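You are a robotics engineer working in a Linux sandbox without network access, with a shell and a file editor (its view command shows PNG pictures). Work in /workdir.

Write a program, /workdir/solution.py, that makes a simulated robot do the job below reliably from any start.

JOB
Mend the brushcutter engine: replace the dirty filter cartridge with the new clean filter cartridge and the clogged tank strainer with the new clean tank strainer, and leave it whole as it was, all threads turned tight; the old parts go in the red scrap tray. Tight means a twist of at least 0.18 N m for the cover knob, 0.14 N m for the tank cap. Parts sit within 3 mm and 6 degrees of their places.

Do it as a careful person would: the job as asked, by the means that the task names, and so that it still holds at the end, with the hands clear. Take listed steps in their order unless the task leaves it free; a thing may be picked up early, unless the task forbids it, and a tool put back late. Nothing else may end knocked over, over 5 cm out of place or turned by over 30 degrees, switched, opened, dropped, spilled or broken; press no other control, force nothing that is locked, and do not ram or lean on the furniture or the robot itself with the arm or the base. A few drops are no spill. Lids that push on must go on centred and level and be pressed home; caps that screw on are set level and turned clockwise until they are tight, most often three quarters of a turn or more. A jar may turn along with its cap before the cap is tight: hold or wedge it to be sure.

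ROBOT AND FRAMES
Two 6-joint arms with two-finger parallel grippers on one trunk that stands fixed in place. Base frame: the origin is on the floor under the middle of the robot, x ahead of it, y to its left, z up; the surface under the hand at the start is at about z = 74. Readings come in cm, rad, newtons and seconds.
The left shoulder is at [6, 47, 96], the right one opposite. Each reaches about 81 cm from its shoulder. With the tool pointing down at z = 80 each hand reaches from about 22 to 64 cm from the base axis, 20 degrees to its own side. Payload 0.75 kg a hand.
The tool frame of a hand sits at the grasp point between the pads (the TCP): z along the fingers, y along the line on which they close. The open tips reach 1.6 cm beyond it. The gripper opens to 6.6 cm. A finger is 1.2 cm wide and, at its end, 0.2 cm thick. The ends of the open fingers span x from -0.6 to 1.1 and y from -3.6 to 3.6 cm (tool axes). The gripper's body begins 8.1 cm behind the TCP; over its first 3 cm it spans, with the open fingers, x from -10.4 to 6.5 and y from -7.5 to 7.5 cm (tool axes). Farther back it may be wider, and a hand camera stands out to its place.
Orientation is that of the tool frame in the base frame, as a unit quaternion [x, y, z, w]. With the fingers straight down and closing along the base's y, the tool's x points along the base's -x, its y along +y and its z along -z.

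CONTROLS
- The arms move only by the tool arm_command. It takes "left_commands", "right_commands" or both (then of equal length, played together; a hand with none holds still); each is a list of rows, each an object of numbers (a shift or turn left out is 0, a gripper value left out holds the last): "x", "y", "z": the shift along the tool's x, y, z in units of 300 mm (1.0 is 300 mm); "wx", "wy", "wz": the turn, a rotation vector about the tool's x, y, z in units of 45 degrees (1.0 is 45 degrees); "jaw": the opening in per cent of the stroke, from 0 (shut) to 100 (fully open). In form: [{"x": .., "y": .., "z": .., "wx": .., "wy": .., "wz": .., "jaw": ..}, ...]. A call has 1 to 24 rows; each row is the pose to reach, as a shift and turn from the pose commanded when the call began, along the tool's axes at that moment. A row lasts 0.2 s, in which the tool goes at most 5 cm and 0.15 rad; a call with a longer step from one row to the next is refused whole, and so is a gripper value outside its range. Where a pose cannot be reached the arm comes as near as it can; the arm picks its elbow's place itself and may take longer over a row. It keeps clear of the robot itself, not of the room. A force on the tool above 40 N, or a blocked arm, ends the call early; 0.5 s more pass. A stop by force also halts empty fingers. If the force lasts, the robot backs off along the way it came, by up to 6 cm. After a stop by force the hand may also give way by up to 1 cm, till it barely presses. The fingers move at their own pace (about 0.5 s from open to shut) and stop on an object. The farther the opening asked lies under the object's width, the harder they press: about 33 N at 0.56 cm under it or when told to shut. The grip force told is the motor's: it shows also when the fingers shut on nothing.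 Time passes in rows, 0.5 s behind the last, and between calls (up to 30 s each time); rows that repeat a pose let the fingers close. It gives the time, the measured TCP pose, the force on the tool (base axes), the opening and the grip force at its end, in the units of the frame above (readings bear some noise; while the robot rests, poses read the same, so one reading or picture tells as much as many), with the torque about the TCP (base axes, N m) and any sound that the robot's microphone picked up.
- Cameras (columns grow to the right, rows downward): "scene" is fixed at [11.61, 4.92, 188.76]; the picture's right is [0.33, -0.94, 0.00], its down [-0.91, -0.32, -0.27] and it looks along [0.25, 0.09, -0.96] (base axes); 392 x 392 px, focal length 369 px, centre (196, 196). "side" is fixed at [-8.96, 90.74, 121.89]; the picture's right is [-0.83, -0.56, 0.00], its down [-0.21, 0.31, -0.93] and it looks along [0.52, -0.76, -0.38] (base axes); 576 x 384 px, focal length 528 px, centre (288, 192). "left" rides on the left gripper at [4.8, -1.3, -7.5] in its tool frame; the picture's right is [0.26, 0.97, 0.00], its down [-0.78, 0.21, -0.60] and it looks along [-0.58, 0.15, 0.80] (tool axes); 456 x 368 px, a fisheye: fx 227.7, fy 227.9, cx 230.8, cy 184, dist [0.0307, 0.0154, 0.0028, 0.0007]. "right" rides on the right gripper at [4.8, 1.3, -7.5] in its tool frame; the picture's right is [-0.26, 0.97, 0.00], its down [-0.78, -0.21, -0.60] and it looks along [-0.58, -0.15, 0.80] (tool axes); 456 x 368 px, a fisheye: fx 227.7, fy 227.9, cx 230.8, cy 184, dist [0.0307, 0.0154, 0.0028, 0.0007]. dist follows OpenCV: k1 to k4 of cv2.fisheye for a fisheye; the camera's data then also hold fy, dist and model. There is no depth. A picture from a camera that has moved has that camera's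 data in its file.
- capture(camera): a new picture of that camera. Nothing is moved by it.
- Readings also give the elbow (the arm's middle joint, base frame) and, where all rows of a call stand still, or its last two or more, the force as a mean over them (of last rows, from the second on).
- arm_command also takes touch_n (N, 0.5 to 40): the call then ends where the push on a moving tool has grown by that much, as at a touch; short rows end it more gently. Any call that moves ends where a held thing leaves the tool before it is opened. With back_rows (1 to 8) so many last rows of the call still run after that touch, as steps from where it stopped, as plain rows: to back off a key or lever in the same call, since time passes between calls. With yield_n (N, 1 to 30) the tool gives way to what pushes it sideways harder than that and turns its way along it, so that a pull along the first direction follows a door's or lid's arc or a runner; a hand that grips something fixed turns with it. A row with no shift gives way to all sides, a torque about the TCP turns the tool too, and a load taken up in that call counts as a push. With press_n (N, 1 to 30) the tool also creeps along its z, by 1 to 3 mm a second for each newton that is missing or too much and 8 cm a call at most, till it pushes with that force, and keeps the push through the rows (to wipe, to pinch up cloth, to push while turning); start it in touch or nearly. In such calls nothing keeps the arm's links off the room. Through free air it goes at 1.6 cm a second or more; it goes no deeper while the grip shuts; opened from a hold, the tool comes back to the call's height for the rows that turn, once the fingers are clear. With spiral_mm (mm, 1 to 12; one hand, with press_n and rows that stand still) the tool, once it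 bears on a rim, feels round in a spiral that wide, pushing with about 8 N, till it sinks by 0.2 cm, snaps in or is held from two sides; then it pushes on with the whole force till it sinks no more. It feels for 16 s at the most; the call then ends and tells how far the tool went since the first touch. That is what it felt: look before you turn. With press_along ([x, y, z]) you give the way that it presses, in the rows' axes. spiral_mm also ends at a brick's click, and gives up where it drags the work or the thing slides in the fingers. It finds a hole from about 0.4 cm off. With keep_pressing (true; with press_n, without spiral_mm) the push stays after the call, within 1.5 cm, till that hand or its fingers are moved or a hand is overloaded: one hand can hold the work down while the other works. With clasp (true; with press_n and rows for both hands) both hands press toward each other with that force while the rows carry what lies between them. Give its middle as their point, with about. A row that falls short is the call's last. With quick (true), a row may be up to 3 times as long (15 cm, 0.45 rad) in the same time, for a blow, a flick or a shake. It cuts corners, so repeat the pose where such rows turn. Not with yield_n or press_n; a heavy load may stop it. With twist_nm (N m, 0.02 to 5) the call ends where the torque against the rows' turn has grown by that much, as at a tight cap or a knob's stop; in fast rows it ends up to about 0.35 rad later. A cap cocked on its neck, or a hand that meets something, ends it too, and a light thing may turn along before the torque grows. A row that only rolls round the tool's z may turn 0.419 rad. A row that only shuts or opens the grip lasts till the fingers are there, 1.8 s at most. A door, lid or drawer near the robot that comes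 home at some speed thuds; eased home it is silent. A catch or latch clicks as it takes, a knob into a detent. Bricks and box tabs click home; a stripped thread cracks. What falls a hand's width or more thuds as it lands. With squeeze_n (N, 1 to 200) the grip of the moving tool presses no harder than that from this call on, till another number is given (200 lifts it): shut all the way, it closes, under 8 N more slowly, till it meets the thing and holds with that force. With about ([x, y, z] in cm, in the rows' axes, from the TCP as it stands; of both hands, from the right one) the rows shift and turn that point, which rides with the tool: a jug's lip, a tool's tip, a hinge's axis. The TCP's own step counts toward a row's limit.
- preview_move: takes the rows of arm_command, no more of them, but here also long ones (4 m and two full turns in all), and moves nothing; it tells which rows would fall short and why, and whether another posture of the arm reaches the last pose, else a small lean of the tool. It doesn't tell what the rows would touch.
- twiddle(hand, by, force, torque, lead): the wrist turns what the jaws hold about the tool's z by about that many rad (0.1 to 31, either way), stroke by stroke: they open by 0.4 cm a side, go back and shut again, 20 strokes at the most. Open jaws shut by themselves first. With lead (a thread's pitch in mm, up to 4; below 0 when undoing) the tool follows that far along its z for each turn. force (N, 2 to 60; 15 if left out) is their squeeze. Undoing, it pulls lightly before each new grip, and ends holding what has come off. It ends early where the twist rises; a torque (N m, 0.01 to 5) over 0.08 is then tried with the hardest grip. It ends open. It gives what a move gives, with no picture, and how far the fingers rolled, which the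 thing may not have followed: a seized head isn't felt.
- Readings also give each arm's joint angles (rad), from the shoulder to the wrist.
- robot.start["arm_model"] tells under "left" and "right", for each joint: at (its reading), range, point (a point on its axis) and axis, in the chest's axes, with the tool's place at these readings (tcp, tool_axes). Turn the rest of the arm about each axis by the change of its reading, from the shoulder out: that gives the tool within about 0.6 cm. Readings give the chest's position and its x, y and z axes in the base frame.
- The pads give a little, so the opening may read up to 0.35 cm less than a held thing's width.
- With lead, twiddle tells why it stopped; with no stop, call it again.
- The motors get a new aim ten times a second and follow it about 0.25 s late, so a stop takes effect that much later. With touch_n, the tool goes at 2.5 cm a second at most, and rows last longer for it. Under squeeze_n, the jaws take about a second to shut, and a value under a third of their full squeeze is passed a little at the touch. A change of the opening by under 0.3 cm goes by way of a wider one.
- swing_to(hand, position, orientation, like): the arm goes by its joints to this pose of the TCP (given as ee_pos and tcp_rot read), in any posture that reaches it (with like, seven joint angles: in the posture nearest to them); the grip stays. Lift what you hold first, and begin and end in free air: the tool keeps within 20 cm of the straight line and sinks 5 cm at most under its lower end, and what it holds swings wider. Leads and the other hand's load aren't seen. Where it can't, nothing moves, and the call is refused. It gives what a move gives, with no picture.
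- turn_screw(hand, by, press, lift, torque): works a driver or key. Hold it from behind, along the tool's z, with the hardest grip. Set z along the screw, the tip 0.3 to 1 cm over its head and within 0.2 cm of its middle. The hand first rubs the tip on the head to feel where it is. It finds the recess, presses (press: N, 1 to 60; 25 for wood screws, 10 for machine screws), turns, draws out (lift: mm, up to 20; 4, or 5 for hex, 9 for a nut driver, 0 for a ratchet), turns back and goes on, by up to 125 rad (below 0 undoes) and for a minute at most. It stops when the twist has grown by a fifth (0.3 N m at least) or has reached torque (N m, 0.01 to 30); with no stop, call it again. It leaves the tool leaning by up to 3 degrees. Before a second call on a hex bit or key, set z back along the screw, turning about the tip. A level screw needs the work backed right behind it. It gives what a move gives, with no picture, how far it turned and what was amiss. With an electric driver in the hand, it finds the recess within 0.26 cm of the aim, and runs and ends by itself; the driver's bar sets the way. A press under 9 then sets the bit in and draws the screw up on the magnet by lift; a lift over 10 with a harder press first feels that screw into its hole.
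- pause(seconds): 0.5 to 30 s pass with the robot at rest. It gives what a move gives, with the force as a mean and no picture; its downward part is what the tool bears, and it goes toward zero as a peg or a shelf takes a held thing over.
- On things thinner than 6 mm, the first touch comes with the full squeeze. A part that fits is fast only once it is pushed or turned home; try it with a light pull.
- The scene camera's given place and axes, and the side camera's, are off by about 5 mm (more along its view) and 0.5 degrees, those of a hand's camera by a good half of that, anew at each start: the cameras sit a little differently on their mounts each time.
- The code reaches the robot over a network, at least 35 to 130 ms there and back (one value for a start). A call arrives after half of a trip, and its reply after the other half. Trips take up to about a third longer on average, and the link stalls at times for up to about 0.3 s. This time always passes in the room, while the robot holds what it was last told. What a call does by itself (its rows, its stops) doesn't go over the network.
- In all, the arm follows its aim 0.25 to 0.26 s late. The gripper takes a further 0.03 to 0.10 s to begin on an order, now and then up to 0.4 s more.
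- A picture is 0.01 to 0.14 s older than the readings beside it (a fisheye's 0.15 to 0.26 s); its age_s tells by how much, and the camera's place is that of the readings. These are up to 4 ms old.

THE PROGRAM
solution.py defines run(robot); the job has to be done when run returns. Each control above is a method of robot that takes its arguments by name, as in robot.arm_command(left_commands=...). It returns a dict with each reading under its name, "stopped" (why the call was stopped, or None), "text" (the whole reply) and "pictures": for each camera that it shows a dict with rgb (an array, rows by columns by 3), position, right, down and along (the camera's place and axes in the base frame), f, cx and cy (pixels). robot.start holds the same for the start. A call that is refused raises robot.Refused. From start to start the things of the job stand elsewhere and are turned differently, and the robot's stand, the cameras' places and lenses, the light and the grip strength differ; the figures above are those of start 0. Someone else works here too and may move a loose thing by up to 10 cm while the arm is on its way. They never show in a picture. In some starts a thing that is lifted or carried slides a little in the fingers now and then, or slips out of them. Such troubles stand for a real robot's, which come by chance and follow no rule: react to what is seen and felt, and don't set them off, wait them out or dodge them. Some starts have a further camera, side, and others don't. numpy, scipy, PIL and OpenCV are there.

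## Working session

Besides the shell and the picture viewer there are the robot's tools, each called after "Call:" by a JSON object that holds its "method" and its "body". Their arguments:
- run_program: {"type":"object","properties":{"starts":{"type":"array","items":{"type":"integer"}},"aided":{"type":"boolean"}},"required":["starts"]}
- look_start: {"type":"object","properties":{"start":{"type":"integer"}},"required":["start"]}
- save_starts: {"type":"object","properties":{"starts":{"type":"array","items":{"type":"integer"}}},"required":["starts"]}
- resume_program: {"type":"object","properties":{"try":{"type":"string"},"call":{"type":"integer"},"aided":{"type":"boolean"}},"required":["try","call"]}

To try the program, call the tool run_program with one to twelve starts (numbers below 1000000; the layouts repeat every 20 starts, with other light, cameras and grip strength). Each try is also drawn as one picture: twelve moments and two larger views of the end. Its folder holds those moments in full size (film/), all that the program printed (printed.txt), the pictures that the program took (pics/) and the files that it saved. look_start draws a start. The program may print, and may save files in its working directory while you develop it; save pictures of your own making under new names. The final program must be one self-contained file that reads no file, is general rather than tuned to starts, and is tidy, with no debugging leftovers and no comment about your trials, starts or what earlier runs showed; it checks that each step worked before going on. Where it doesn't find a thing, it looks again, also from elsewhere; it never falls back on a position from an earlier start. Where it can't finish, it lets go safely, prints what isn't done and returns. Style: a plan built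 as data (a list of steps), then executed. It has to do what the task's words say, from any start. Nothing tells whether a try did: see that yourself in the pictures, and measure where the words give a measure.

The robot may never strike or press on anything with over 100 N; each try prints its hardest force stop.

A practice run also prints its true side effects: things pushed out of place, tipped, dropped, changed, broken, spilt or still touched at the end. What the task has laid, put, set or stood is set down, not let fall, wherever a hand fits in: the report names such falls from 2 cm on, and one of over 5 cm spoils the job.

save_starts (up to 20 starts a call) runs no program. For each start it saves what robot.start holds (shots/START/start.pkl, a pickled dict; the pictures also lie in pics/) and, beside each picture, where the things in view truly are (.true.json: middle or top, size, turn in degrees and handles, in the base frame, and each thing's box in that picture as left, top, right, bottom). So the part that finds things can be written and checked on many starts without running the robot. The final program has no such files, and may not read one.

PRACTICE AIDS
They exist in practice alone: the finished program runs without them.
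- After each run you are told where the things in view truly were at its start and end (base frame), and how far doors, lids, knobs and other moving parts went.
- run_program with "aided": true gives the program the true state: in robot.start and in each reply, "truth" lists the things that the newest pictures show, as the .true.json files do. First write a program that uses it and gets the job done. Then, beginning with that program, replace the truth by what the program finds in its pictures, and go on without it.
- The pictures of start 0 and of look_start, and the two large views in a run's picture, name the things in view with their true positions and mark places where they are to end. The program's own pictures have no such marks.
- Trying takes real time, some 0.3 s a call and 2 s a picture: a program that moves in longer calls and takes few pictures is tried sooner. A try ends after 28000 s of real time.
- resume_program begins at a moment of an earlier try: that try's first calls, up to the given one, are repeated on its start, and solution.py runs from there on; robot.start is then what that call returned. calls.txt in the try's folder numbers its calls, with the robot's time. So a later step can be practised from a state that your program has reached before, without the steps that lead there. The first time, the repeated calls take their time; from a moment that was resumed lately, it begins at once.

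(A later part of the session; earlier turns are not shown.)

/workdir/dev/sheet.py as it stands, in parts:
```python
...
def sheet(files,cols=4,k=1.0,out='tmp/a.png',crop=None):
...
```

```bash
cd /workdir && sed -n 760,1130p solution.py
```

```text
        return max((pose for pose in poses if pose.score > FAINT), key=lambda pose: pose.score, default=None)

    def seen_near(self, picture, guess):
        """The thing's pose if it stands about as guessed, or None; of fits that are equally good, the nearest counts."""
        poses = [self.best_fit(picture, [rough]) for rough in [guess] + likely_poses(picture, self.shape, guess, 2.5, 12, 2)]
        best = max(filter(None, poses), key=lambda pose: pose.score - 0.03 * length(pose.p - guess.p), default=None)
        return best if best and abs(best.p[2] - guess.p[2]) < 1.2 else None

    def seen_tipped(self, picture):
        """The thing's pose if it is about where it was, however it has tipped; else None."""
        guesses = [Pose(self.pose.p, turn(tipping)) for tipping in lattice((-0.6, 0.6), (-0.6, 0.6), (0, 0), step=0.3)]
        rough = [pose for guess in guesses for pose in likely_poses(picture, self.shape, guess, 3.5, 12, 1)]
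        pose = self.best_fit(picture, rough, tilt=0.1)
        return pose if pose and pose.score > CLEAR else None

    def search(self, pictures, level, taken=()):
        """The pose at about this level at which the pictures best agree on the thing's colour and edges, or None.

        Far from where it was last, only clear sightings count. taken: the poses of other things that look like it.
        """
        def likely(pose):
            colours, seen = picture.colours(pose.outer(self.shape.face))
            return (seen.any() and self.tint.fits(colours[seen]).mean() > self.tint.share
                    and all(length(pose.p - other.p) > self.shape.radius for other in taken))

        def credible(pose):
            expected = self.pose is None or length((pose.p - self.pose.p)[:2]) < STRAY
            return likely(pose) and abs(pose.p[2] - BENCH - level) < near and (expected or pose.score > CLEAR)

        poses, near = [], 0.6 + 0.1 * self.shape.radius
        for picture in pictures:
            rough = likely_poses(picture, self.shape, Pose([*picture.tool.p[:2], BENCH + level]), 28, 12, 30)
            pose = self.best_fit(picture, islice(filter(likely, rough), 3))
            poses += [pose] if pose and credible(pose) else []
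        groups = [[other for other in poses if length(other.p - pose.p) < near] for pose in poses]
        groups = [group for group in groups if len(group) > 1]
        if not groups:
            return None
        group = max(groups, key=lambda group: sum(pose.score - FAINT for pose in group))
        best = max(group, key=lambda pose: pose.score)
        best.p, best.score = np.median([pose.p for pose in group], 0), sum(pose.score for pose in group)
        return best

    def grasp(self, arm, top, lean, swivel, perched=False):
        """The tool's pose with its pads on the thing's sides, when that has its top at this point: upright, or as it is perched."""
        R = arm.aimed(top, lean, swivel)
        pose = Pose(top + (0.7 * np.cos(lean) + 0.6 * abs(np.sin(lean)) - self.bite) * UP - R @ PINCH, R)
        return pose.turned(self.pose.tipping, top) if perched else pose


def all_things():
    red, grey, white = Tint((5, 12), (0.25, 1)), Tint(saturation=(0, 0.28)), Tint(saturation=(0, 0.21), brightness=(0.52, 1))
    cartridge = dict(shape=Shape([(2.7, 0), (0.97, 0), (2.7, -3.4)], (1.85, 0)), height=3.4,
                     seat="air box", level=13.5, rise=6.9, mouth=0.9, width=5.25, bite=1.9)
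    strainer = dict(shape=Shape([(1.72, 0), (1.32, 0), (1.72, -1.3), (1.1, -4.2)], (1.53, 0)), height=4.2,
                    seat="tank neck", level=11.0, rise=3.0, mouth=3.0, width=3.36, bite=0.9)
    star = Shape([(1.46, 0), (0.29, 0), (1.63, -1.4)], (0.85, 0),
                 lambda angle, level: 1 + 0.1 * np.cos(6 * angle) * (level == 0), range(-30, 30, 10))
    dome = Shape([(3.22, -1.65), (3.62, -2.05), (1.7, -0.03), (1.8, -1.55), (3.63, -6.05)], (2.7, -1.6))
    oblong = Shape([(7.85, 0), (7.85, -3)], (5, -2.6),
                   lambda angle, level: 1 / np.maximum(abs(np.cos(angle)), abs(np.sin(angle)) * 8 / 9), range(-90, 90, 6))
    return [
        Thing("cover knob", ON_ENGINE, grey, star, 1.8, "air box",
              level=17.4, rise=1.4, mouth=1.4, width=3.15, bite=1.3, thread=Thread(0.1, 6 * TURN, 0.18)),
        Thing("filter cover", ON_ENGINE, red, dome, 6.1, "air box", level=15.6, rise=7.5, mouth=3.4, width=3.42, bite=1.2),
        Thing("dirty cartridge", ON_ENGINE, Tint((20, 25), (0.08, 0.5), (0, 0.85)), **cartridge),
        Thing("clean cartridge", ON_BENCH, Tint((32, 17), (0.2, 1), (0.75, 1)), **cartridge),
        Thing("air box", ON_ENGINE, grey, Shape([(2.98, -0.15), (3.9, -0.9), (0.82, 0.9)], (2, 0)), 4, "air box", level=10.1),
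        Thing("tank cap", ON_ENGINE, grey, Shape([(2.61, -0.25), (2.4, 0), (2.61, -2.9)], (1.5, 0)), 3.0, "tank neck",
              level=11.6, rise=2.4, mouth=2.4, width=5.02, bite=1.8, thread=Thread(0.4, 2 * TURN, 0.14)),
        Thing("clogged strainer", ON_ENGINE, Tint((31, 22), (0.08, 0.7)), **strainer),
        Thing("clean strainer", ON_BENCH, white, **strainer),
        Thing("tank neck", ON_ENGINE, white, Shape([(1.3, 0)], (1.65, 0)), 1.7, "tank neck", level=9.7),
        Thing("scrap tray", ON_BENCH, replace(red, share=0.65), oblong, 3.0),
    ]


class Scene:
    """Where the things are, where the bench is bare, and how high everything stands."""

    CELL = 0.5
    GRID = level_grid(np.array([45, 5, BENCH]), 60, CELL)
    # The engine in its own frame: the two seats, and blocks as (x range, y range, height).
    SEATS = {"air box": np.array([10, 0, 0]), "tank neck": np.array([-10.45, -1.55, 0])}
    BLOCKS = [((-15.5, 15.5), (-8.5, 8.5), 0.8), ((-14.8, -6), (-6.5, 6), 8), ((-3.5, 3.5), (-3.5, 3.5), 15.4),
              ((-1, 3.3), (-1, 3.3), 18.3), ((-3.5, 3), (4, 7.5), 14), ((-5, 7), (-9, -4), 11), ((3.5, 10), (-4, 4), 9.5)]
    STUD_HEIGHT, ENGINE_HEIGHT, TRAY_FLOOR = 17.0, 18.3, 0.4

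    def __init__(self):
        self.things = {thing.name: thing for thing in all_things()}
        self.tray = self.things["scrap tray"]
        self.known, self.sought, self.favoured_swivel = False, None, 0.0
        self.clutter, self.shunned = [], []
        self.wood, self.bare = {}, None

    def at(self, *places):
        return [thing for thing in self.things.values() if thing.place in places]

    def loose(self):
        return [self.tray] + [thing for thing in self.at(ON_BENCH, IN_TRAY, PERCHED) if thing is not self.tray]

    def stack(self, seat):
        """The seat and what is on it, from the bottom up."""
        return sorted((thing for thing in self.at(ON_ENGINE) if thing.seat == seat), key=lambda thing: thing.level)

    def seated(self, part):
        """Where the part's top is when it sits in the engine."""
        return np.r_[self.stack(part.seat)[-1].pose.p[:2], BENCH + part.level]

    @property
    def engine(self):
        (a, b), (own_a, own_b) = (self.things[name].pose.p for name in self.SEATS), self.SEATS.values()
        R = turn((bearing(a - b) - bearing(own_a - own_b)) * UP)
        return Pose([*((a + b - R @ (own_a + own_b)) / 2)[:2], BENCH], R)

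    def in_tray(self, point):
        return all(abs(self.tray.pose.inner(point)) < (7.5, 7.5, 4))

    def note(self, thing, pose):
        """Record where a thing was seen; what lies under it or in it is where that puts it."""
        for other in self.things.values():
            if thing is self.tray and other.place == IN_TRAY:
                other.pose = other.pose.shifted(pose.p - thing.pose.p)
            elif thing.place == other.place == ON_ENGINE and thing.seat == other.seat:
                other.pose = Pose([*pose.p[:2], BENCH + other.level])
        thing.pose = pose
        if thing.width and thing in self.loose() and self.tray.pose:
            perched = pose.tilt > ASKEW or pose.p[2] > BENCH + thing.height + 1.5
            thing.place = PERCHED if perched else IN_TRAY if self.in_tray(pose.p) else ON_BENCH

    def update(self, pictures):
        """Map the bench and find everything that lies open to view."""
        self.map_bench(pictures)
        for thing in [self.stack(seat)[-1] for seat in self.SEATS] + self.loose():
            pose = self.search(thing, pictures, thing.level if thing.place == ON_ENGINE else None)
            if pose:
                self.note(thing, pose)
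            elif thing is self.sought and thing.width:
                thing.place = LOST
        missing = [thing.name for thing in self.things.values() if thing.pose is None]
        if missing:
            raise Failed("not found: " + ", ".join(missing))
        self.known, self.sought = True, None
        for part in self.at(LOST):
            self.trace(part, pictures)

    def search(self, thing, pictures, level=None):
        """Find a thing with its top at a level over the bench, or else standing loose."""
        twins = [other.pose for other in self.loose() if other.shape is thing.shape and other is not thing]
        return thing.search(pictures, level or thing.height + self.TRAY_FLOOR / 2, twins)

    def trace(self, part, pictures):
        """Find a part that is lost: on the bench, on its seat, or perched on something else."""
        on_seat = part.level + part.mouth * np.array([0, 0.5, 1])
        for level in (None, *on_seat, *np.arange(part.height + 1.6, self.ENGINE_HEIGHT, 1.4)):
            pose = self.search(part, pictures, level)
            over_seat = pose and length((pose.p - self.seated(part))[:2]) < 1.5
            if pose and (level in on_seat if over_seat else level is None or pose.score > 2):
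                part.place = ON_ENGINE if over_seat else ON_BENCH
                self.note(part, pose)
                return
        self.sought = part

    def map_bench(self, pictures):
        """The bench is bare where most pictures show the colour that prevails at its level for their camera."""
        votes = 0
        for arm in {picture.arm for picture in pictures}:
            own = [picture for picture in pictures if picture.arm is arm]
            colours, seen = map(np.array, zip(*(picture.colours(self.GRID) for picture in own)))
            seen &= [length(self.GRID - picture.pose.p) < 2.2 * (picture.pose.p[2] - BENCH) for picture in own]
            hue, saturation, brightness = hsv(colours[seen])
            coloured = saturation > 0.25
            usual = coloured & (abs(wrap(hue - np.bincount(hue[coloured].astype(int)).argmax(), 360)) < 6)
            hue, saturation, brightness = (np.median(values[usual]) for values in (hue, saturation, brightness))
            self.wood[arm] = Tint((hue, 12), (saturation - 0.14, saturation + 0.17), (0.5 * brightness, 1))
            votes += (seen * np.where(self.wood[arm].fits(colours), 1, -1)).sum(0)
        self.bare = votes > 0

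    def shows_free(self, picture, points):
        """Whether the picture shows hardly anything but the bench at the points; at a slant, its sheen makes it paler."""
        wood, (colours, seen) = self.wood[picture.arm], picture.colours(points)
        pale = replace(wood, saturation=(wood.saturation[0] / 2, wood.saturation[1]))
        return (seen & ~pale.fits(colours)).mean() < 0.2

    def note_clutter(self, spots):
        """Keep the clusters of surveyed spots that stand high and are no part of the engine."""
        spots = spots[(spots[:, 2] > BENCH + 5.5) & (abs(self.engine.inner(spots)[:, :2]) > (17, 11)).any(1)]
        self.clutter = spots[(length(spots[:, None] - spots) < 6).sum(1) > 2]

    def cells(self, points):
        return np.clip(np.round((points - self.GRID[0, 0])[..., :2] / self.CELL), 0, len(self.GRID) - 1).astype(np.int32)

    def heights(self, margin, without=()):
        """A map of how high things stand, widened by a margin; a wide margin also shuns the clutter."""
        if not self.known:
            return np.full(self.GRID.shape[:2], BENCH + self.ENGINE_HEIGHT + margin)
        solids = [self.engine.outer(lattice(x, y, (top, top), step=40)) for x, y, top in self.BLOCKS]
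        solids += [t.hull(t.pose) for t in self.things.values() if t.place not in (IN_HAND, LOST) and t not in without]
        if self.things["air box"] not in without:
            solids.append(circle(0.4, BENCH + self.STUD_HEIGHT) + self.things["air box"].pose.p * (1, 1, 0))
        if margin > 1:
            solids += [spot + circle(0.5, 10) for spot in self.clutter]
        ground = np.full(self.GRID.shape[:2], BENCH - margin, np.float32)
        for solid in sorted(solids, key=lambda solid: solid[:, 2].max()):
            cv2.fillConvexPoly(ground, cv2.convexHull(self.cells(solid)[:, ::-1].copy()), float(solid[:, 2].max()))
        size = 2 * round(margin / self.CELL) + 1
        return cv2.dilate(ground, cv2.getStructuringElement(cv2.MORPH_ELLIPSE, (size, size))) + 0.8 * margin

    def skyline(self):
        """What a travelling hand stays over: the things that are known, and any small ones that lie about."""
        return np.maximum(self.heights(2), BENCH + 4)

    def above(self, ground, points):
        return (points[:, 2] > ground[tuple(self.cells(points).T)]).all()

    def free_spots(self, part):
        """Bare points of the bench with room for the part, and how much room there is to spare."""
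        free = self.bare & (self.heights(0.5, [part]) < BENCH) & (self.GRID[..., 0] > ROBOT_FRONT + 5)
        for point in self.shunned:
            free &= length((self.GRID - point)[..., :2]) > 1
        room = (ndimage.distance_transform_edt(free) * self.CELL - part.shape.radius)[::4, ::4]
        return self.GRID[::4, ::4][room > 1.5], room[room > 1.5]


# ---------------------------------------------------------------- choosing arms, grips and places

def hand_points():
    """Points on the open fingers, their rail, the two cameras' housings and the wrist, in the tool's frame."""
    sections = [((0, 1.1), (3.2, 3.6), 1.6), ((-0.7, 1.6), (3.2, 4.3), -1),
                ((-1.8, 2.4), (3.3, 5.2), -3.5), ((-2.6, 2.9), (3.3, 7), -5.5)]
    boxes = [((-3.7, 3.7), (-7.7, 7.7), (-11.1, -7.5)), ((4, 7), (-3.2, 3.2), (-10, -6.8)),
             ((-12, -4), (-3.2, 3.2), (-14, -9.3)), ((-4.5, 4.5), (-4.5, 4.5), (-23, -13))]
    finger = np.vstack([lattice(x, y, (z, z), step=1) for x, y, z in sections])
    return np.vstack([finger, finger * (1, -1, 1)] + [lattice(*box, step=2) for box in boxes])


HAND = hand_points()


@dataclass
class Grip:
    """How a hand stands on a part; on a thread it can swing so far to either side of its swivel."""

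    arm: Arm
    lean: float
    swivel: float
    swing: float
    cost: float


@dataclass(eq=False)
class Site:
    """A place at which a part is taken or put, by the point where its top is."""

    scene: Scene
    part: Thing
    place: str
    top: np.ndarray
    cost: float = 0.0
    grips: dict = field(default_factory=dict)

    def __post_init__(self):
        near = {ON_ENGINE: self.scene.stack(self.part.seat), IN_TRAY: [self.scene.tray]}.get(self.place, [])
        self.tight, self.wide = (self.scene.heights(margin, near + [self.part]) for margin in (0.5, 2))
        self.rise = self.part.rise if self.place == ON_ENGINE else 0
        self.thread = self.part.thread if self.place == ON_ENGINE else None

    def grip(self, arm, lean):
        """The best grip here with this arm and lean, or None."""
        if (arm, lean) not in self.grips:
            self.grips[arm, lean] = (self.turning_grip if self.thread else self.plain_grip)(arm, lean)
        return self.grips[arm, lean]

    def stances(self, arm, lean):
        """Swivels at which the hand has room, each with its cost and the poses that the arm has to reach."""
        for swivel in np.arange(-140, 141, 10) * DEG:
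            pose = self.part.grasp(arm, self.top, lean, swivel, self.place == PERCHED)
            stretch, hand = arm.stretch(pose), pose.outer(HAND)
            if stretch < EASY_REACH and self.scene.above(self.tight, hand):
                intrusion = np.max(ROBOT_FRONT - hand[hand[:, 2] < ROBOT_TOP, 0], initial=0)
                cramped = intrusion + (not self.scene.above(self.wide, hand))
                awkward = 3 * abs(lean) + abs(swivel - self.scene.favoured_swivel) + 20 * abs(pose.R[2, 1])
                cost = 2 * cramped + awkward + 0.5 * max(stretch - 55, 0)
                lifted = pose.raised(self.rise + 1.5) if self.rise else arm.in_reach(pose.raised(5))
                yield cost, swivel, (pose, pose.toward(lifted, 0.5), lifted)

    def plain_grip(self, arm, lean):
        stances = sorted(self.stances(arm, lean), key=lambda stance: stance[0])
        return next((Grip(arm, lean, swivel, 0, cost) for cost, swivel, poses in stances if arm.reaches(*poses)), None)

    def turning_grip(self, arm, lean):
        swivels = np.array([swivel for _, swivel, poses in self.stances(arm, lean) if arm.reaches(*poses)])
        arc = max(np.split(swivels, np.flatnonzero(np.diff(swivels) > 11 * DEG) + 1), key=len)
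        if len(arc) < 5:
            return None
        return Grip(arm, lean, arc.mean(), np.ptp(arc) / 2, 8 * lean ** 2 + 0.2 * self.thread.length / np.ptp(arc))


class Router:
    """Finds out which hand carries a part, and by way of which spot on the bench if neither reaches both ends."""

    LEANS = np.radians([0, 10, 15, 20, 25, 30, 35, 40])

    def __init__(self, scene, arms):
        self.scene, self.arms = scene, arms

    def takes(self, part):
        """The grips with which the part can be taken where it is."""
        site = Site(self.scene, part, part.place, part.pose.p)
        return [grip for arm, lean in product(self.arms, self.LEANS) if (grip := site.grip(arm, lean))]

    def targets(self, part, place):
        if place == ON_ENGINE:
            return [Site(self.scene, part, place, self.scene.seated(part))]
        others = [thing.pose.p for thing in self.scene.things.values() if thing.place == IN_TRAY and thing is not part]
        points = self.scene.tray.pose.outer([(x, y, 0) for x in (-2.8, 2.8) for y in (-2.8, 2.8)])
        return [Site(self.scene, part, place, np.r_[point[:2], BENCH + Scene.TRAY_FLOOR + part.height])
                for point in points if all(length((point - other)[:2]) > 6.5 for other in others)]

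    def spots(self, part, arms):
        """Free sites on the bench for these arms, best first; the few that both arms reach are kept for handing over."""
        points, room = self.scene.free_spots(part)
        away = {arm: length((points - arm.shoulder)[:, :2]) for arm in self.arms}
        ways = self.scene.cells(np.linspace(part.pose.p, points, 30))
        over_things = (self.scene.heights(1, [part])[tuple(ways.T)] > BENCH).mean(1)
        costs = 0.6 * np.maximum(5 - room, 0) + (0.04 + 0.1 * over_things) * length(points - part.pose.p)
        costs += sum(0.25 * np.maximum(abs(away[arm] - 45) - 9, 0) for arm in arms)
        costs += sum(0.25 * np.maximum(72 - away[arm], 0) for arm in self.arms if arm not in arms)
        for k in np.argsort(costs)[:150]:
            yield Site(self.scene, part, ON_BENCH, points[k] + part.height * UP, costs[k])

    @staticmethod
    def leg(takes, sites):
        """The cheapest way to carry a part to one of the sites without a change of grip, or None."""
        legs = [SimpleNamespace(take=take, site=site, put=put, cost=take.cost + put.cost + site.cost)
                for take in takes for site in sites if (put := site.grip(take.arm, take.lean))]
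        return min(legs, key=lambda leg: leg.cost, default=None)

    def first_leg(self, part, place, takes):
        arms = {min(takes, key=lambda take: take.cost).arm} if takes else set()
        targets = [] if place == ON_BENCH else self.targets(part, place)
        ends = [grip for site, arm, lean in product(targets, self.arms, self.LEANS) if (grip := site.grip(arm, lean))]
        if not takes or (place != ON_BENCH and not ends):
            raise Failed(f"no hand can bring the {part.name} to its place")
        if ends:
            arms.add(min(ends, key=lambda end: end.cost).arm)

        def stopover(spot):
            leg = self.leg(takes, [spot])
            if leg and ends:
                onward = self.leg(ends, [spot])
                leg.cost += 2 + onward.cost if onward else np.inf
            return leg

        direct = self.leg(takes, targets)
        stopovers = (leg for leg in map(stopover, self.spots(part, arms)) if leg and leg.cost < np.inf)
        legs = [direct] if direct else list(islice(stopovers, 12))
        if not legs:
            raise Failed(f"there is no room for the {part.name} on the bench")
        return min(legs, key=lambda leg: leg.cost)


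# ---------------------------------------------------------------- the work

@dataclass
class Hold:
    """A part in a hand: how far the tool leans against the part's axis, and where the part's top is in the tool's frame."""

    arm: Arm
    part: Thing
    lean: float
```

```bash
cd /workdir && sed -n 1130,1533p solution.py
```

```text
    lean: float
    top: np.ndarray
    firm: bool = True

    @property
    def pose(self):
        return Pose(self.top, FINGERS_DOWN @ turn([0, self.lean, 0]))

    @property
    def empty(self):
        return self.arm.opening < 0.5

    def tool_at(self, top, swivel):
        R = self.arm.aimed(top, self.lean, swivel)
        return Pose(top - R @ self.top, R)

    def measure(self, picture):
        """See how the part sits in the fingers, in which it may have slid or swung."""
        if self.empty or (self.firm and not self.part.fills(self.arm)):
            raise Failed(f"the {self.part.name} has slipped")
        poses = []
        for swing, slide in product((0, 12, -12, 25, -25), (0, 0.6, 1.2, -0.6)):
            guess = picture.tool * self.pose.turned([0, swing * DEG, 0], PINCH) * Pose(-slide * UP)
            pose = self.part.best_fit(picture, [guess], tilt=0.1)
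            if pose and abs(picture.tool.inner(pose.p)[1]) < 0.3:
                poses.append(pose)
                if pose.score > 0.6:
                    break
        if poses:
            seen = picture.tool.inverse() * max(poses, key=lambda pose: pose.score)
            self.top, self.lean = seen.p, np.arctan2(-seen.R[0, 2], -seen.R[2, 2])


class Job:
    """The skills that the plan's steps call for."""

    # Where each hand goes to look over the bench, with lean and swivel in degrees; it rests at the last place.
    VIEWS = {
        "left": [((27, 33, 106), 0, -10), ((44, 34, 100), 0, 70), ((44, 30, 100), 0, -70), ((42, 16, 98), 30, 0),
                 ((26, 22, 106), 0, -20), ((44, 8, 99), 25, 30), ((40, 26, 98), 0, 20), ((48, 38, 98), 0, 25),
                 ((46, 52, 100), 0, -15), ((28, 48, 106), 0, 0)],
        "right": [((34, -24, 108), 0, 0), ((36, -10, 99), 0, -70), ((38, -10, 99), 0, 70), ((44, -4, 98), 32, 0),
                  ((28, -2, 104), 0, 0), ((46, -12, 100), 10, 25), ((42, -32, 104), 0, -10), ((28, -48, 106), 0, 0)],
    }

    def __init__(self, robot):
        self.robot = robot
        self.arms = [Arm(robot, side) for side in self.VIEWS]
        self.scene = Scene()
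        self.router = Router(self.scene, self.arms)
        self.pictures = [Picture(robot.start["pictures"][arm.side], arm) for arm in self.arms]
        self.calibrated = False
        self.hold = None

    # ---- moving about

    def holding(self, arm):
        return self.hold is not None and self.hold.arm is arm

    def clear(self, arm, ground, pose):
        """Whether the hand and its load stay over the map at this pose."""
        load = self.hold.part.hull(self.hold.pose) if self.holding(arm) else HAND[:1]
        return self.scene.above(ground, pose.outer(np.vstack([HAND, load])))

    def over(self, arm, ground, pose):
        """The pose, raised till it is clear."""
        poses = (arm.in_reach(pose.raised(by)) for by in range(30))
        return next((pose for pose in poses if self.clear(arm, ground, pose)), arm.in_reach(pose.raised(30)))

    def travel(self, arm, goal):
        """Go up, across and down, no higher than it takes, with the other arm out of the way."""
        for other in self.arms:
            if other is not arm:
                self.rest(other)
        self.fly(arm, goal)

    def fly(self, arm, goal):
        ground, ends = self.scene.skyline(), (arm.pose, goal)
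        if length((goal.p - arm.pose.p)[:2]) + 10 * length(arm.pose.error_to(goal)[3:]) < 1:
            return arm.move(goal)
        for level in np.arange(BENCH + 8, BENCH + 34, 2):
            corners = [arm.in_reach(end.raised(level - end.p[2])) if level > end.p[2] else end for end in ends]
            path = corners[:1] + arm.line(*corners, step=1.5)
            if all(self.clear(arm, ground, pose) for pose in path) and arm.reaches(*path[::2]):
                break
        corners = [corner for corner, end in zip(corners, ends) if corner is not end]
        return arm.move(*corners, goal, step=2.5 if self.holding(arm) else 3.5, swing=0.12 if self.holding(arm) else 0.25)

    def view_pose(self, arm, view, shift=(0, 0, 0)):
        point, lean, swivel = np.add(view[0], shift), view[1] * DEG, view[2] * DEG
        return self.over(arm, self.scene.skyline(), Pose(point, arm.aimed(point, lean, swivel)))

    def rest(self, arm):
        home = self.VIEWS[arm.side][-1]
        if length(arm.pose.p - home[0]) > 8:
            self.fly(arm, self.view_pose(arm, home))

    # ---- looking

    def views(self, arm):
        """The arm's usual views, after some round the place on its side where a thing is sought."""
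        sought = self.scene.sought
        near = sought and abs(sought.pose.p[1] - arm.shoulder[1]) < 52
        points = circle(5, BENCH + 22, 3) + (sought.pose.p[0] - 4, sought.pose.p[1], 0) if near else []
        return [(point, 0, 0) for point in points] + self.VIEWS[arm.side]

    def survey(self, attempt):
        """Look over the bench with both hands, from other places at each attempt."""
        shift = min(attempt, 1) * np.array([3 * np.cos(2.4 * attempt), 4 * np.sin(2.4 * attempt), 1])
        self.scene.known, pictures = False, []
        for arm in self.arms:
            for view in self.views(arm):
                self.travel(arm, self.view_pose(arm, view, shift))
                pictures.append(self.look(arm))
        if self.calibrated:
            return self.scene.update(pictures)
        self.pictures += pictures
        for arm in self.arms:
            find_mount(arm, [picture for picture in self.pictures if picture.arm is arm])
        spots, doubt = calibrate(self.arms, self.pictures[-2 * len(pictures):])
        if doubt > 0.6 * DEG:
            raise Failed("the pictures show too little to calibrate the arms")
        self.scene.update(pictures)
        self.scene.note_clutter(spots)
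        self.calibrated = True

    def look(self, arm):
        picture = arm.look()
        if self.holding(arm):
            self.hold.measure(picture)
            picture.hide(self.hold.part.hull(picture.tool * self.hold.pose))
        return picture

    def locate(self, thing, picture):
        pose = thing.seen_near(picture, thing.pose)
        if not pose and thing.width:
            pose = thing.seen_tipped(picture)
            if pose and pose.tilt > ASKEW:
                thing.place, thing.pose = PERCHED, pose
                raise Missed(f"the {thing.name} is askew")
        if not pose:
            self.scene.sought = thing
            raise Failed(f"the {thing.name} isn't where it was expected")
        self.scene.note(thing, pose)

    def look_past_load(self, arm, near, points):
        """Take a picture from the pose close to the given one at which the held part hides least of the points."""
        trial, ground = self.look(arm), self.scene.skyline()

        def merit(pose):
            trial.pose = pose * arm.mount
            return trial.colours(points)[1].mean() - 0.02 * length(pose.p - near.p) - (not arm.reaches(pose))

        side = near.R[:, 1]
        shifts = [across * side + ahead * np.cross(side, UP) + up * UP
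                  for across, ahead, up in product((0, -5, 5, -9, 9), (0, 3, -3), (0, 4, 10))]
        self.travel(arm, max((self.over(arm, ground, near.shifted(shift)) for shift in shifts), key=merit))
        return self.look(arm)

    # ---- taking and putting

    def reach_for(self, part, grip, swivel):
        """Bring the open fingers round the part, by a look from close by."""
        def grasp():
            return part.grasp(arm, part.pose.p, grip.lean, swivel, part.place == PERCHED)

        arm = grip.arm
        for _ in range(3):
            before = part.pose.p
            self.travel(arm, arm.stand_off(grasp()))
            self.locate(part, self.look(arm))
            if length(part.pose.p - before) < 0.7:
                break
        arm.approach(grasp(), 0.2)

    def pinch(self, arm, part, force=SQUEEZE):
        arm.jaws(0, force)
        if not part.fills(arm):
            self.scene.sought = part
            raise Failed(f"the fingers missed the {part.name}")

    def let_go(self, arm, part):
        """Open, back off and see where the part stands."""
        arm.ease()
        arm.jaws(STROKE)
        arm.move(arm.stand_off(arm.pose), step=1)
        self.locate(part, self.look(arm))

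    def take(self, part, grip):
        arm, seated = grip.arm, part.place == ON_ENGINE
        self.reach_for(part, grip, grip.swivel - grip.swing)
        self.pinch(arm, part)
        top = arm.pose.inner(part.pose.p) * (1, 0, 1)
        if seated and part.thread:
            self.unscrew(part, grip)
        elif not arm.lift(1):
            self.scene.sought = part
            raise Failed(f"the {part.name} is stuck")
        self.hold, part.place = Hold(arm, part, grip.lean, top), IN_HAND
        free = BENCH + part.level + part.rise + 1.2 if seated else part.pose.p[2] + 2
        arm.move(arm.pose.raised(max(free - arm.pose.outer(top)[2], 0.5)), step=0.8)

    def inspect(self, site, grip):
        """Look at the site again just before the part goes there."""
        arm, part, scene = grip.arm, site.part, self.scene
        near = self.hold.tool_at(site.top, grip.swivel).raised(site.rise + 2)
        if site.place == ON_BENCH:
            patch = site.top + np.vstack([circle(r, -part.height) for r in np.arange(0.5, part.shape.radius + 1, 0.5)])
            if not scene.shows_free(self.look_past_load(arm, near, patch), patch):
                scene.shunned.append(site.top)
                raise Failed(f"the spot for the {part.name} isn't free")
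            return
        base = scene.stack(part.seat)[-1]
        if site.place == IN_TRAY:
            up_and_back = UP + np.cross(UP, near.R[:, 1])
            base, near = scene.tray, near.shifted(6 * up_and_back)
        before = base.pose.p
        self.locate(base, self.look_past_load(arm, near, base.pose.outer(base.shape.points)))
        site.top = site.top + (base.pose.p - before) * (1, 1, 0)

    def put(self, site, grip):
        arm, part, hold, seat = grip.arm, site.part, self.hold, site.place == ON_ENGINE
        self.inspect(site, grip)
        self.travel(arm, hold.tool_at(site.top, grip.swivel).raised(site.rise + 1.5))
        self.look(arm)
        goal = hold.tool_at(site.top, grip.swivel)
        proud = site.thread.pitch * site.thread.length / TURN if site.thread else 0
        arm.approach(goal.raised(0.6 + part.mouth * seat), 0.12 if seat else 0.4)
        down = arm.lower(goal.raised(proud), RUBS if seat else ())
        if not down or (seat and length((arm.pose.p - goal.p)[:2]) > 0.45):
            arm.move(goal.raised(site.rise + 1.5), step=0.8)
            self.scene.shunned.append(site.top)
            raise Missed(f"the {part.name} doesn't go down")
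        self.hold, part.place, part.pose = None, site.place, Pose(site.top + proud * UP)
        if site.thread:
            site.thread.undone = site.thread.length
        self.let_go(arm, part)
        if seat and (part.pose.tilt > UPRIGHT or any(abs(part.pose.p - site.top - proud * UP) > (0.4, 0.4, 0.45))):
            raise Missed(f"the {part.name} doesn't sit right")

    def bring(self, part, place):
        """Carry the part to a place, by way of the bench where it needs the other hand or a new grip."""
        for _ in range(4):
            takes = [Grip(self.hold.arm, self.hold.lean, 0, 0, 0)] if self.hold else self.router.takes(part)
            leg = self.router.first_leg(part, ON_BENCH if self.hold and not self.hold.firm else place, takes)
            if not self.hold:
                self.take(part, leg.take)
            self.put(leg.site, leg.put)
            if part.place == place:
                return
        raise Failed(f"the {part.name} isn't {place}")

    # ---- threads

    def helix(self, arm, part, angle, step):
        """Poses that turn the pinched part along its thread, anticlockwise."""
        start = arm.pose
        axis = start.outer(start.inner(part.pose.p) * (1, 0, 1))
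        angles = np.linspace(0, angle, int(abs(angle) / step) + 2)[1:]
        return [start.turned(a * UP, axis).raised(part.thread.pitch * a / TURN) for a in angles]

    def stroke(self, arm, part, angle, **options):
        """Turn the pinched part, slowly near the tight end of its thread, and count how far it is undone."""
        before, near_tight = arm.swivel(arm.pose), part.thread.undone + min(angle, 0) < 0.6
        try:
            arm.guide(self.helix(arm, part, angle, 0.07 if near_tight else 0.13), **options)
        finally:
            part.thread.undone = min(part.thread.undone + arm.swivel(arm.pose) - before, part.thread.length)

    def regrip(self, part, grip, swivel, force=SQUEEZE):
        """Let go, swing round the part to the swivel, look at it and pinch it again."""
        arm, thread = grip.arm, part.thread
        arm.jaws(STROKE)
        part.pose = Pose(self.scene.seated(part) + max(thread.undone, 0) / TURN * thread.pitch * UP)
        now = arm.swivel(arm.pose)
        swivels = np.linspace(now, swivel, int(abs(swivel - now) / 0.28) + 2)[1:]
        arm.move(*(part.grasp(arm, part.pose.p, grip.lean, s) for s in swivels), swing=0.33, rest=2)
        self.scene.note(part, part.seen_near(self.look(arm), part.pose) or part.pose)
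        goal = part.grasp(arm, part.pose.p, grip.lean, swivel)
        if length(goal.p - arm.pose.p) > 0.3:
            arm.approach(goal, 0.2)
        self.pinch(arm, part, force)

    def unscrew(self, part, grip):
        """Undo the pinched part stroke by stroke, till a light pull lifts it."""
        arm, thread = grip.arm, part.thread
        for _ in range(int((thread.length + 1.5 * TURN) / (2 * grip.swing)) + 1):
            self.stroke(arm, part, 2 * grip.swing)
            if thread.undone >= thread.length and part.fills(arm):
                if arm.lift(0.8):
                    return
                arm.guide([arm.pose.raised(-0.4)])
            self.regrip(part, grip, grip.swivel - grip.swing)
        raise Failed(f"the {part.name} doesn't come off")

    def wrench(self, part, grip):
        """Turn on by small steps with the full grip; tells whether the twist got well beyond tight."""
        arm, swing = grip.arm, min(grip.swing, 35 * DEG)
        self.regrip(part, grip, grip.swivel + swing, FULL_SQUEEZE)
        arm.guide([arm.pose])
        for pose in self.helix(arm, part, -2 * swing, 3.5 * DEG):
            arm.follow([pose], onward=True)
            if arm.twist_about(part.pose.p) > 2.5 * part.thread.tight:
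                return True
        return False

    # ---- the plan's verbs

    def take_off(self, part):
        if part.place != ON_BENCH:
            self.bring(part, ON_BENCH)

    def scrap(self, part):
        if part.place != IN_TRAY:
            self.bring(part, IN_TRAY)

    def fit(self, part):
        self.bring(part, ON_ENGINE)

    def tighten(self, part):
        if part.place != ON_ENGINE:
            self.fit(part)
        grip = min(self.router.takes(part), key=lambda grip: grip.cost, default=None)
        if grip is None:
            raise Failed(f"no hand can turn the {part.name}")
        arm, thread = grip.arm, part.thread
        self.reach_for(part, grip, grip.swivel + grip.swing)
        self.pinch(arm, part)
        while thread.undone > -1.5 * TURN:
            if thread.undone > thread.length - TURN / 2:
                arm.lower(arm.pose)
            try:
                self.stroke(arm, part, -2 * grip.swing, twist_nm=0.15)
            except Resisted:
                if self.wrench(part, grip):
                    thread.undone = 0
                    break
            self.regrip(part, grip, grip.swivel + grip.swing)
        part.pose = Pose(self.scene.seated(part))
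        self.let_go(arm, part)
        if thread.undone or part.pose.p[2] > BENCH + part.level + 0.35:
            thread.undone = thread.length
            self.fit(part)
            raise Missed(f"the {part.name} didn't run down its thread")

    # ---- running the plan

    def recover(self):
        """After a failure: keep a part that is still held, let go of anything else, and rise clear of the work."""
        for arm in self.arms:
            if self.holding(arm):
                arm.jaws(0)
                self.hold.firm = self.hold.part.fills(arm)
                if self.hold.empty:
                    part = self.scene.sought = self.hold.part
                    self.hold, part.place, part.pose = None, LOST, Pose(arm.pose.p)
            if not self.holding(arm):
                arm.jaws(STROKE)
            arm.guide([arm.pose])
            safe = self.over(arm, self.scene.skyline(), arm.pose)
            if safe.p[2] > arm.pose.p[2] + 0.5:
                arm.move(safe, step=1.5)

    def perform(self, verb, name):
        """Do a step of the plan; tells whether it worked."""
        scene = self.scene
        for attempt, swivel in enumerate(ATTEMPTS):
            scene.favoured_swivel = swivel * DEG
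            try:
                if attempt:
                    self.recover()
                if scene.at(LOST) or not scene.known:
                    self.survey(attempt)
                for part in scene.at(LOST):
                    raise Failed(f"the {part.name} is lost")
                getattr(self, verb.replace(" ", "_"))(scene.things[name])
                return True
            except (Failed, self.robot.Refused) as failure:
                scene.known &= isinstance(failure, Missed)
                print(f"{verb} {name}: {failure}")
        return False

    def finish(self, tidy):
        """Leave the hands empty and clear of the work."""
        for attempt in range(3):
            try:
                if attempt or not tidy:
                    self.recover()
                if self.hold:
                    self.survey(attempt)
                    self.bring(self.hold.part, ON_BENCH)
                for arm in self.arms:
                    self.rest(arm)
                return
            except (Failed, self.robot.Refused) as failure:
                print(f"clearing the hands: {failure}")


def run(robot):
    job, steps = Job(robot), list(PLAN)
    while steps and job.perform(*steps[0]):
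        steps.pop(0)
    job.finish(tidy=not steps)
    print("Not done: " + "; ".join(map(" ".join, steps)) if steps else "Done: both parts are renewed and the engine is closed.")
```

```bash
cd /workdir && ls shots | head -30; ls shots/0 shots/0/pics; cat shots/0/pics/*scene.true.json; ls runs/033_start302/pics | wc -l; cat dev/sheet.py
```

```text
0
1
10
11
12
13
14
15
16
17
18
19
2
242
245
246
248
250
251
253
255
262
266
280
281
289
293
3
4
5
shots/0:
pics
start.pkl

shots/0/pics:
000_left.json
000_left.png
000_left.true.json
000_right.json
000_right.png
000_right.true.json
000_scene.json
000_scene.png
000_scene.true.json
000_side.json
000_side.png
000_side.true.json
{"time_s": 0.0, "things": [{"name": "brushcutter engine", "centre": [37.3, 7.6, 83.1], "size": [31.0, 17.0, 18.3], "yaw": -86.0, "tilt": 0, "foot_top_z": [74.0, 92.3], "box": [165, 178, 269, 253]}, {"name": "clean filter cartridge", "centre": [50.4, 30.7, 75.7], "size": [5.4, 5.4, 3.4], "yaw": -38.0, "tilt": 0, "foot_top_z": [74.0, 77.4], "box": [162, 149, 173, 165]}, {"name": "clean tank strainer", "centre": [25.0, 42.4, 76.1], "size": [3.5, 3.5, 4.2], "yaw": 33.0, "tilt": 0, "foot_top_z": [74.0, 78.2], "box": [94, 209, 107, 221]}, {"name": "filter cover", "centre": [38.1, -2.4, 86.5], "size": [7.3, 7.3, 6.1], "yaw": -86.0, "tilt": 0, "foot_top_z": [83.5, 89.6], "box": [242, 201, 268, 229]}, {"name": "cover knob", "centre": [38.1, -2.4, 90.5], "size": [3.4, 3.4, 1.8], "yaw": -86.0, "tilt": 0, "foot_top_z": [89.6, 91.4], "box": [251, 205, 264, 217]}, {"name": "tank cap", "centre": [35.0, 18.0, 84.1], "size": [5.2, 5.2, 3.0], "yaw": -86.0, "tilt": 0, "foot_top_z": [82.6, 85.6], "box": [175, 195, 193, 214]}, {"name": "engine scrap", "top": [44.4, -21.7, 74.4], "size": [15.4, 17.4], "yaw": -117.0}, {"name":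 "red scrap tray", "centre": [44.4, -21.7, 75.5], "size": [16.0, 18.0, 3.0], "yaw": -117.0, "tilt": 0, "foot_top_z": [74.0, 77.0], "box": [277, 212, 355, 261]}, {"name": "service parts tray", "centre": [37.5, 34.0, 74.6], "size": [15.0, 17.0, 1.2], "yaw": -90.0, "tilt": 0, "foot_top_z": [74.0, 75.2], "box": [112, 176, 170, 220]}]}252
import sys,glob,cv2,numpy as np,os
def sheet(files,cols=4,k=1.0,out='tmp/a.png',crop=None):
    ims=[]
    for f in files:
        im=cv2.imread(f) if isinstance(f,str) else f
        if crop: im=im[crop[1]:crop[3],crop[0]:crop[2]]
        im=cv2.resize(im,None,fx=k,fy=k,interpolation=cv2.INTER_CUBIC if k>1 else cv2.INTER_AREA)
        if isinstance(f,str): cv2.putText(im,os.path.basename(f)[:-4],(5,15),0,0.5,(0,255,255),1)
        ims.append(im)
    H=max(i.shape[0] for i in ims); W=max(i.shape[1] for i in ims)
    cols=min(cols,len(ims)); rows=-(-len(ims)//cols); S=np.zeros((rows*H,cols*W,3),np.uint8)
    for n,i in enumerate(ims): S[n//cols*H:n//cols*H+i.shape[0],n%cols*W:n%cols*W+i.shape[1]]=i
    cv2.imwrite(out,S)
if __name__=='__main__':
    sheet(sys.argv[3:],int(sys.argv[1]),float(sys.argv[2]))
```

```bash
cd /workdir && ls runs/033_start302/pics | grep png | tr '\n' ' '; python dev/sheet.py 10 0.36 $(ls runs/033_start302/pics/*.png | sed -n 23,122p)
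```

```text
000_left.png 000_right.png 000_scene.png 000_side.png 005_left.png 011_left.png 016_left.png 019_left.png 026_left.png 031_left.png 036_left.png 041_left.png 048_left.png 053_left.png 057_right.png 062_right.png 066_right.png 071_right.png 075_right.png 080_right.png 085_right.png 089_right.png 095_right.png 1009_left.png 1016_left.png 1032_left.png 112_right.png 123_right.png 134_right.png 152_right.png 162_right.png 173_right.png 183_right.png 193_right.png 203_right.png 213_right.png 227_right.png 240_right.png 250_right.png 263_right.png 273_right.png 283_right.png 293_right.png 302_right.png 312_right.png 322_right.png 331_right.png 344_right.png 348_right.png 351_right.png 366_right.png 369_right.png 377_right.png 384_right.png 390_right.png 404_right.png 407_right.png 419_right.png 425_right.png 431_right.png 446_right.png 451_right.png 462_right.png 468_right.png 475_right.png 492_right.png 498_right.png 509_right.png 514_right.png 517_right.png 542_right.png 549_right.png 557_right.png 560_right.png 564_right.png 580_right.png 584_right.png 595_right.png 602_right.png 609_right.png 615_right.png 621_right.png 627_right.png 633_right.png 640_right.png 646_right.png 652_right.png 658_right.png 665_right.png 671_right.png 677_right.png 683_right.png 689_right.png 702_right.png 716_right.png 725_right.png 749_right.png 754_left.png 766_left.png 773_left.png 783_left.png 789_left.png 793_left.png 807_left.png 810_left.png 821_left.png 825_left.png 831_left.png 844_left.png 848_right.png 860_right.png 866_right.png 872_right.png 886_right.png 893_left.png 904_left.png 907_left.png 912_left.png 938_left.png 943_left.png 954_left.png 958_left.png 962_left.png 983_left.png 987_left.png 999_left.png 
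```

View /workdir/tmp/a.png

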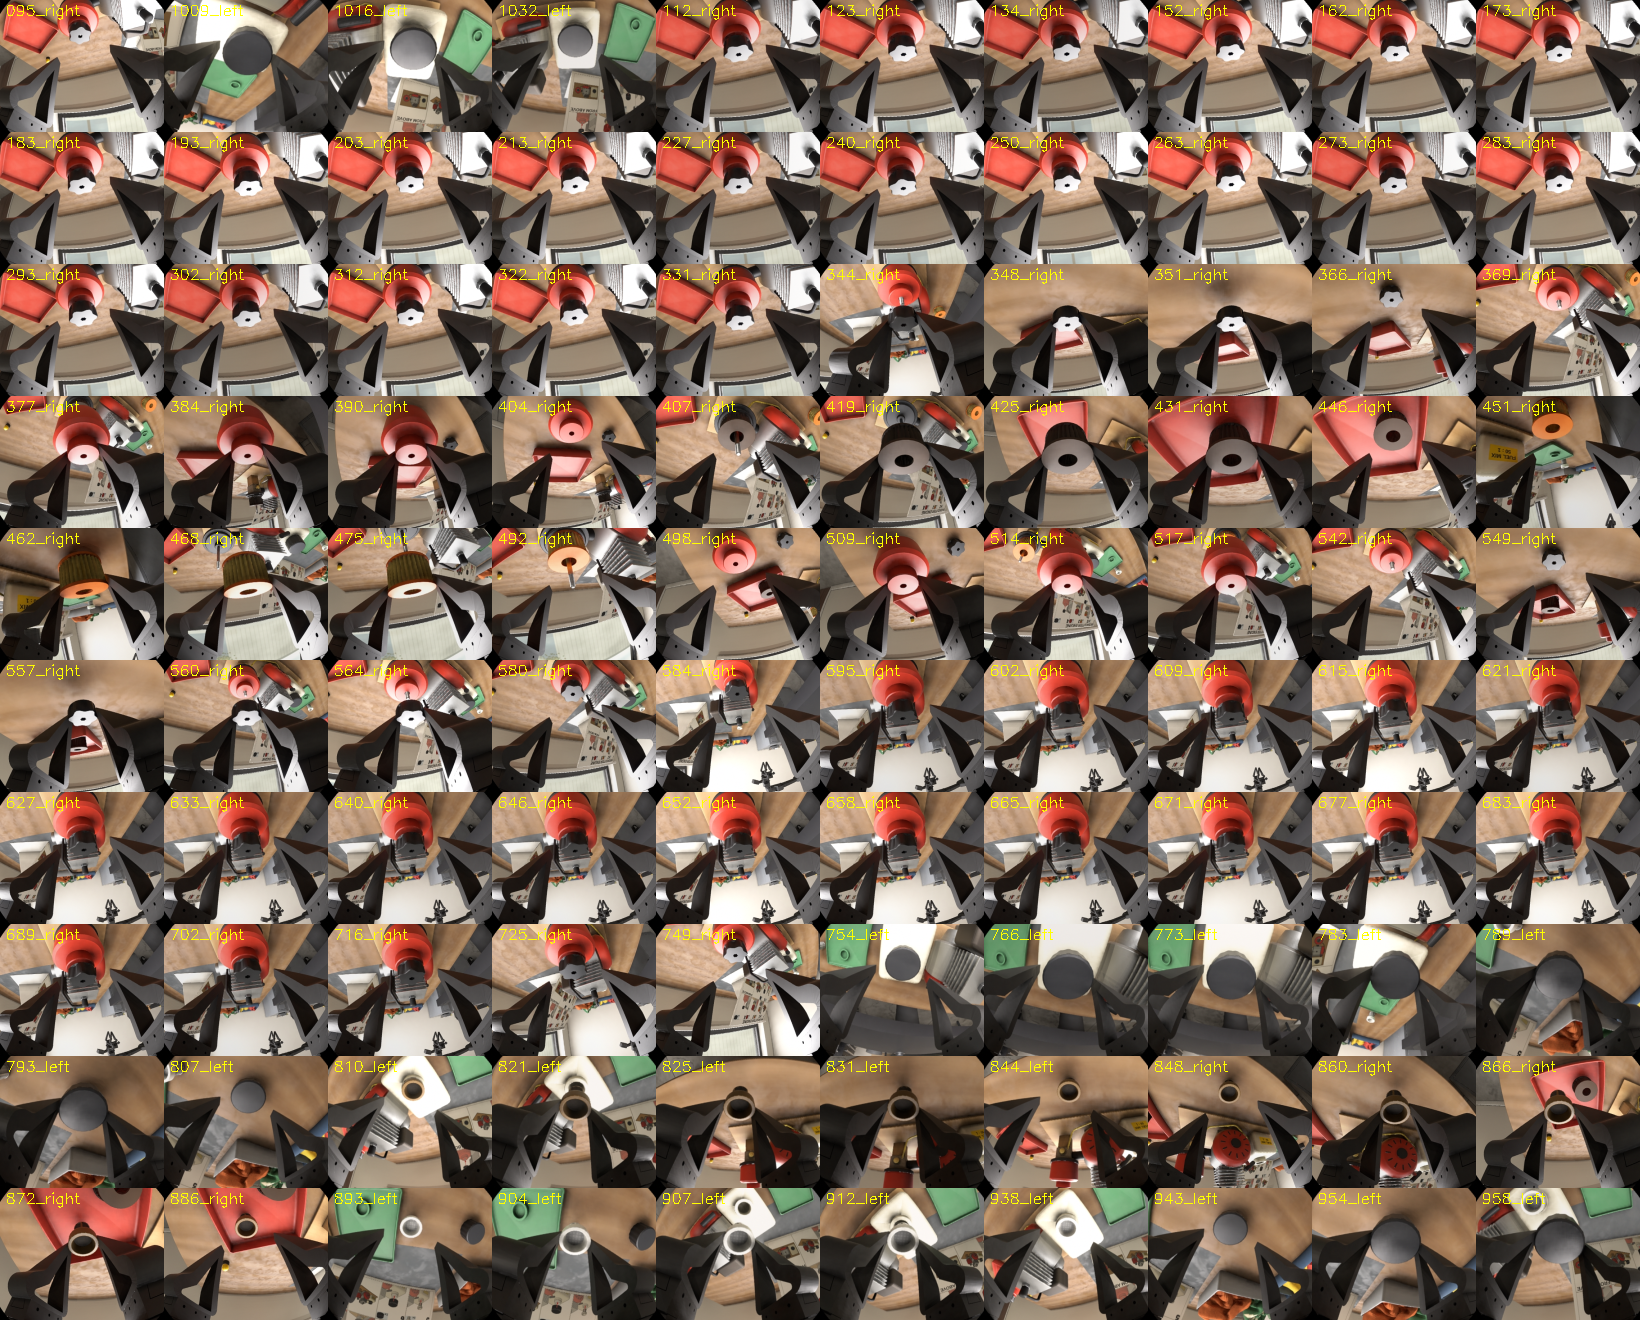

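```bash
cd /workdir && python - <<'E'
import sys; sys.path.insert(0,'dev')
from sheet import sheet
d='runs/033_start302/pics/'
sheet([d+n+'.png' for n in ['095_right','112_right','369_right','377_right','404_right','498_right','407_right','542_right','584_right','749_right','584_right','716_right']],4,2.0,crop=(130,0,330,190))
E
grep -l . runs/03[03]_start*/printed.txt | wc -l
```

```text
20
```

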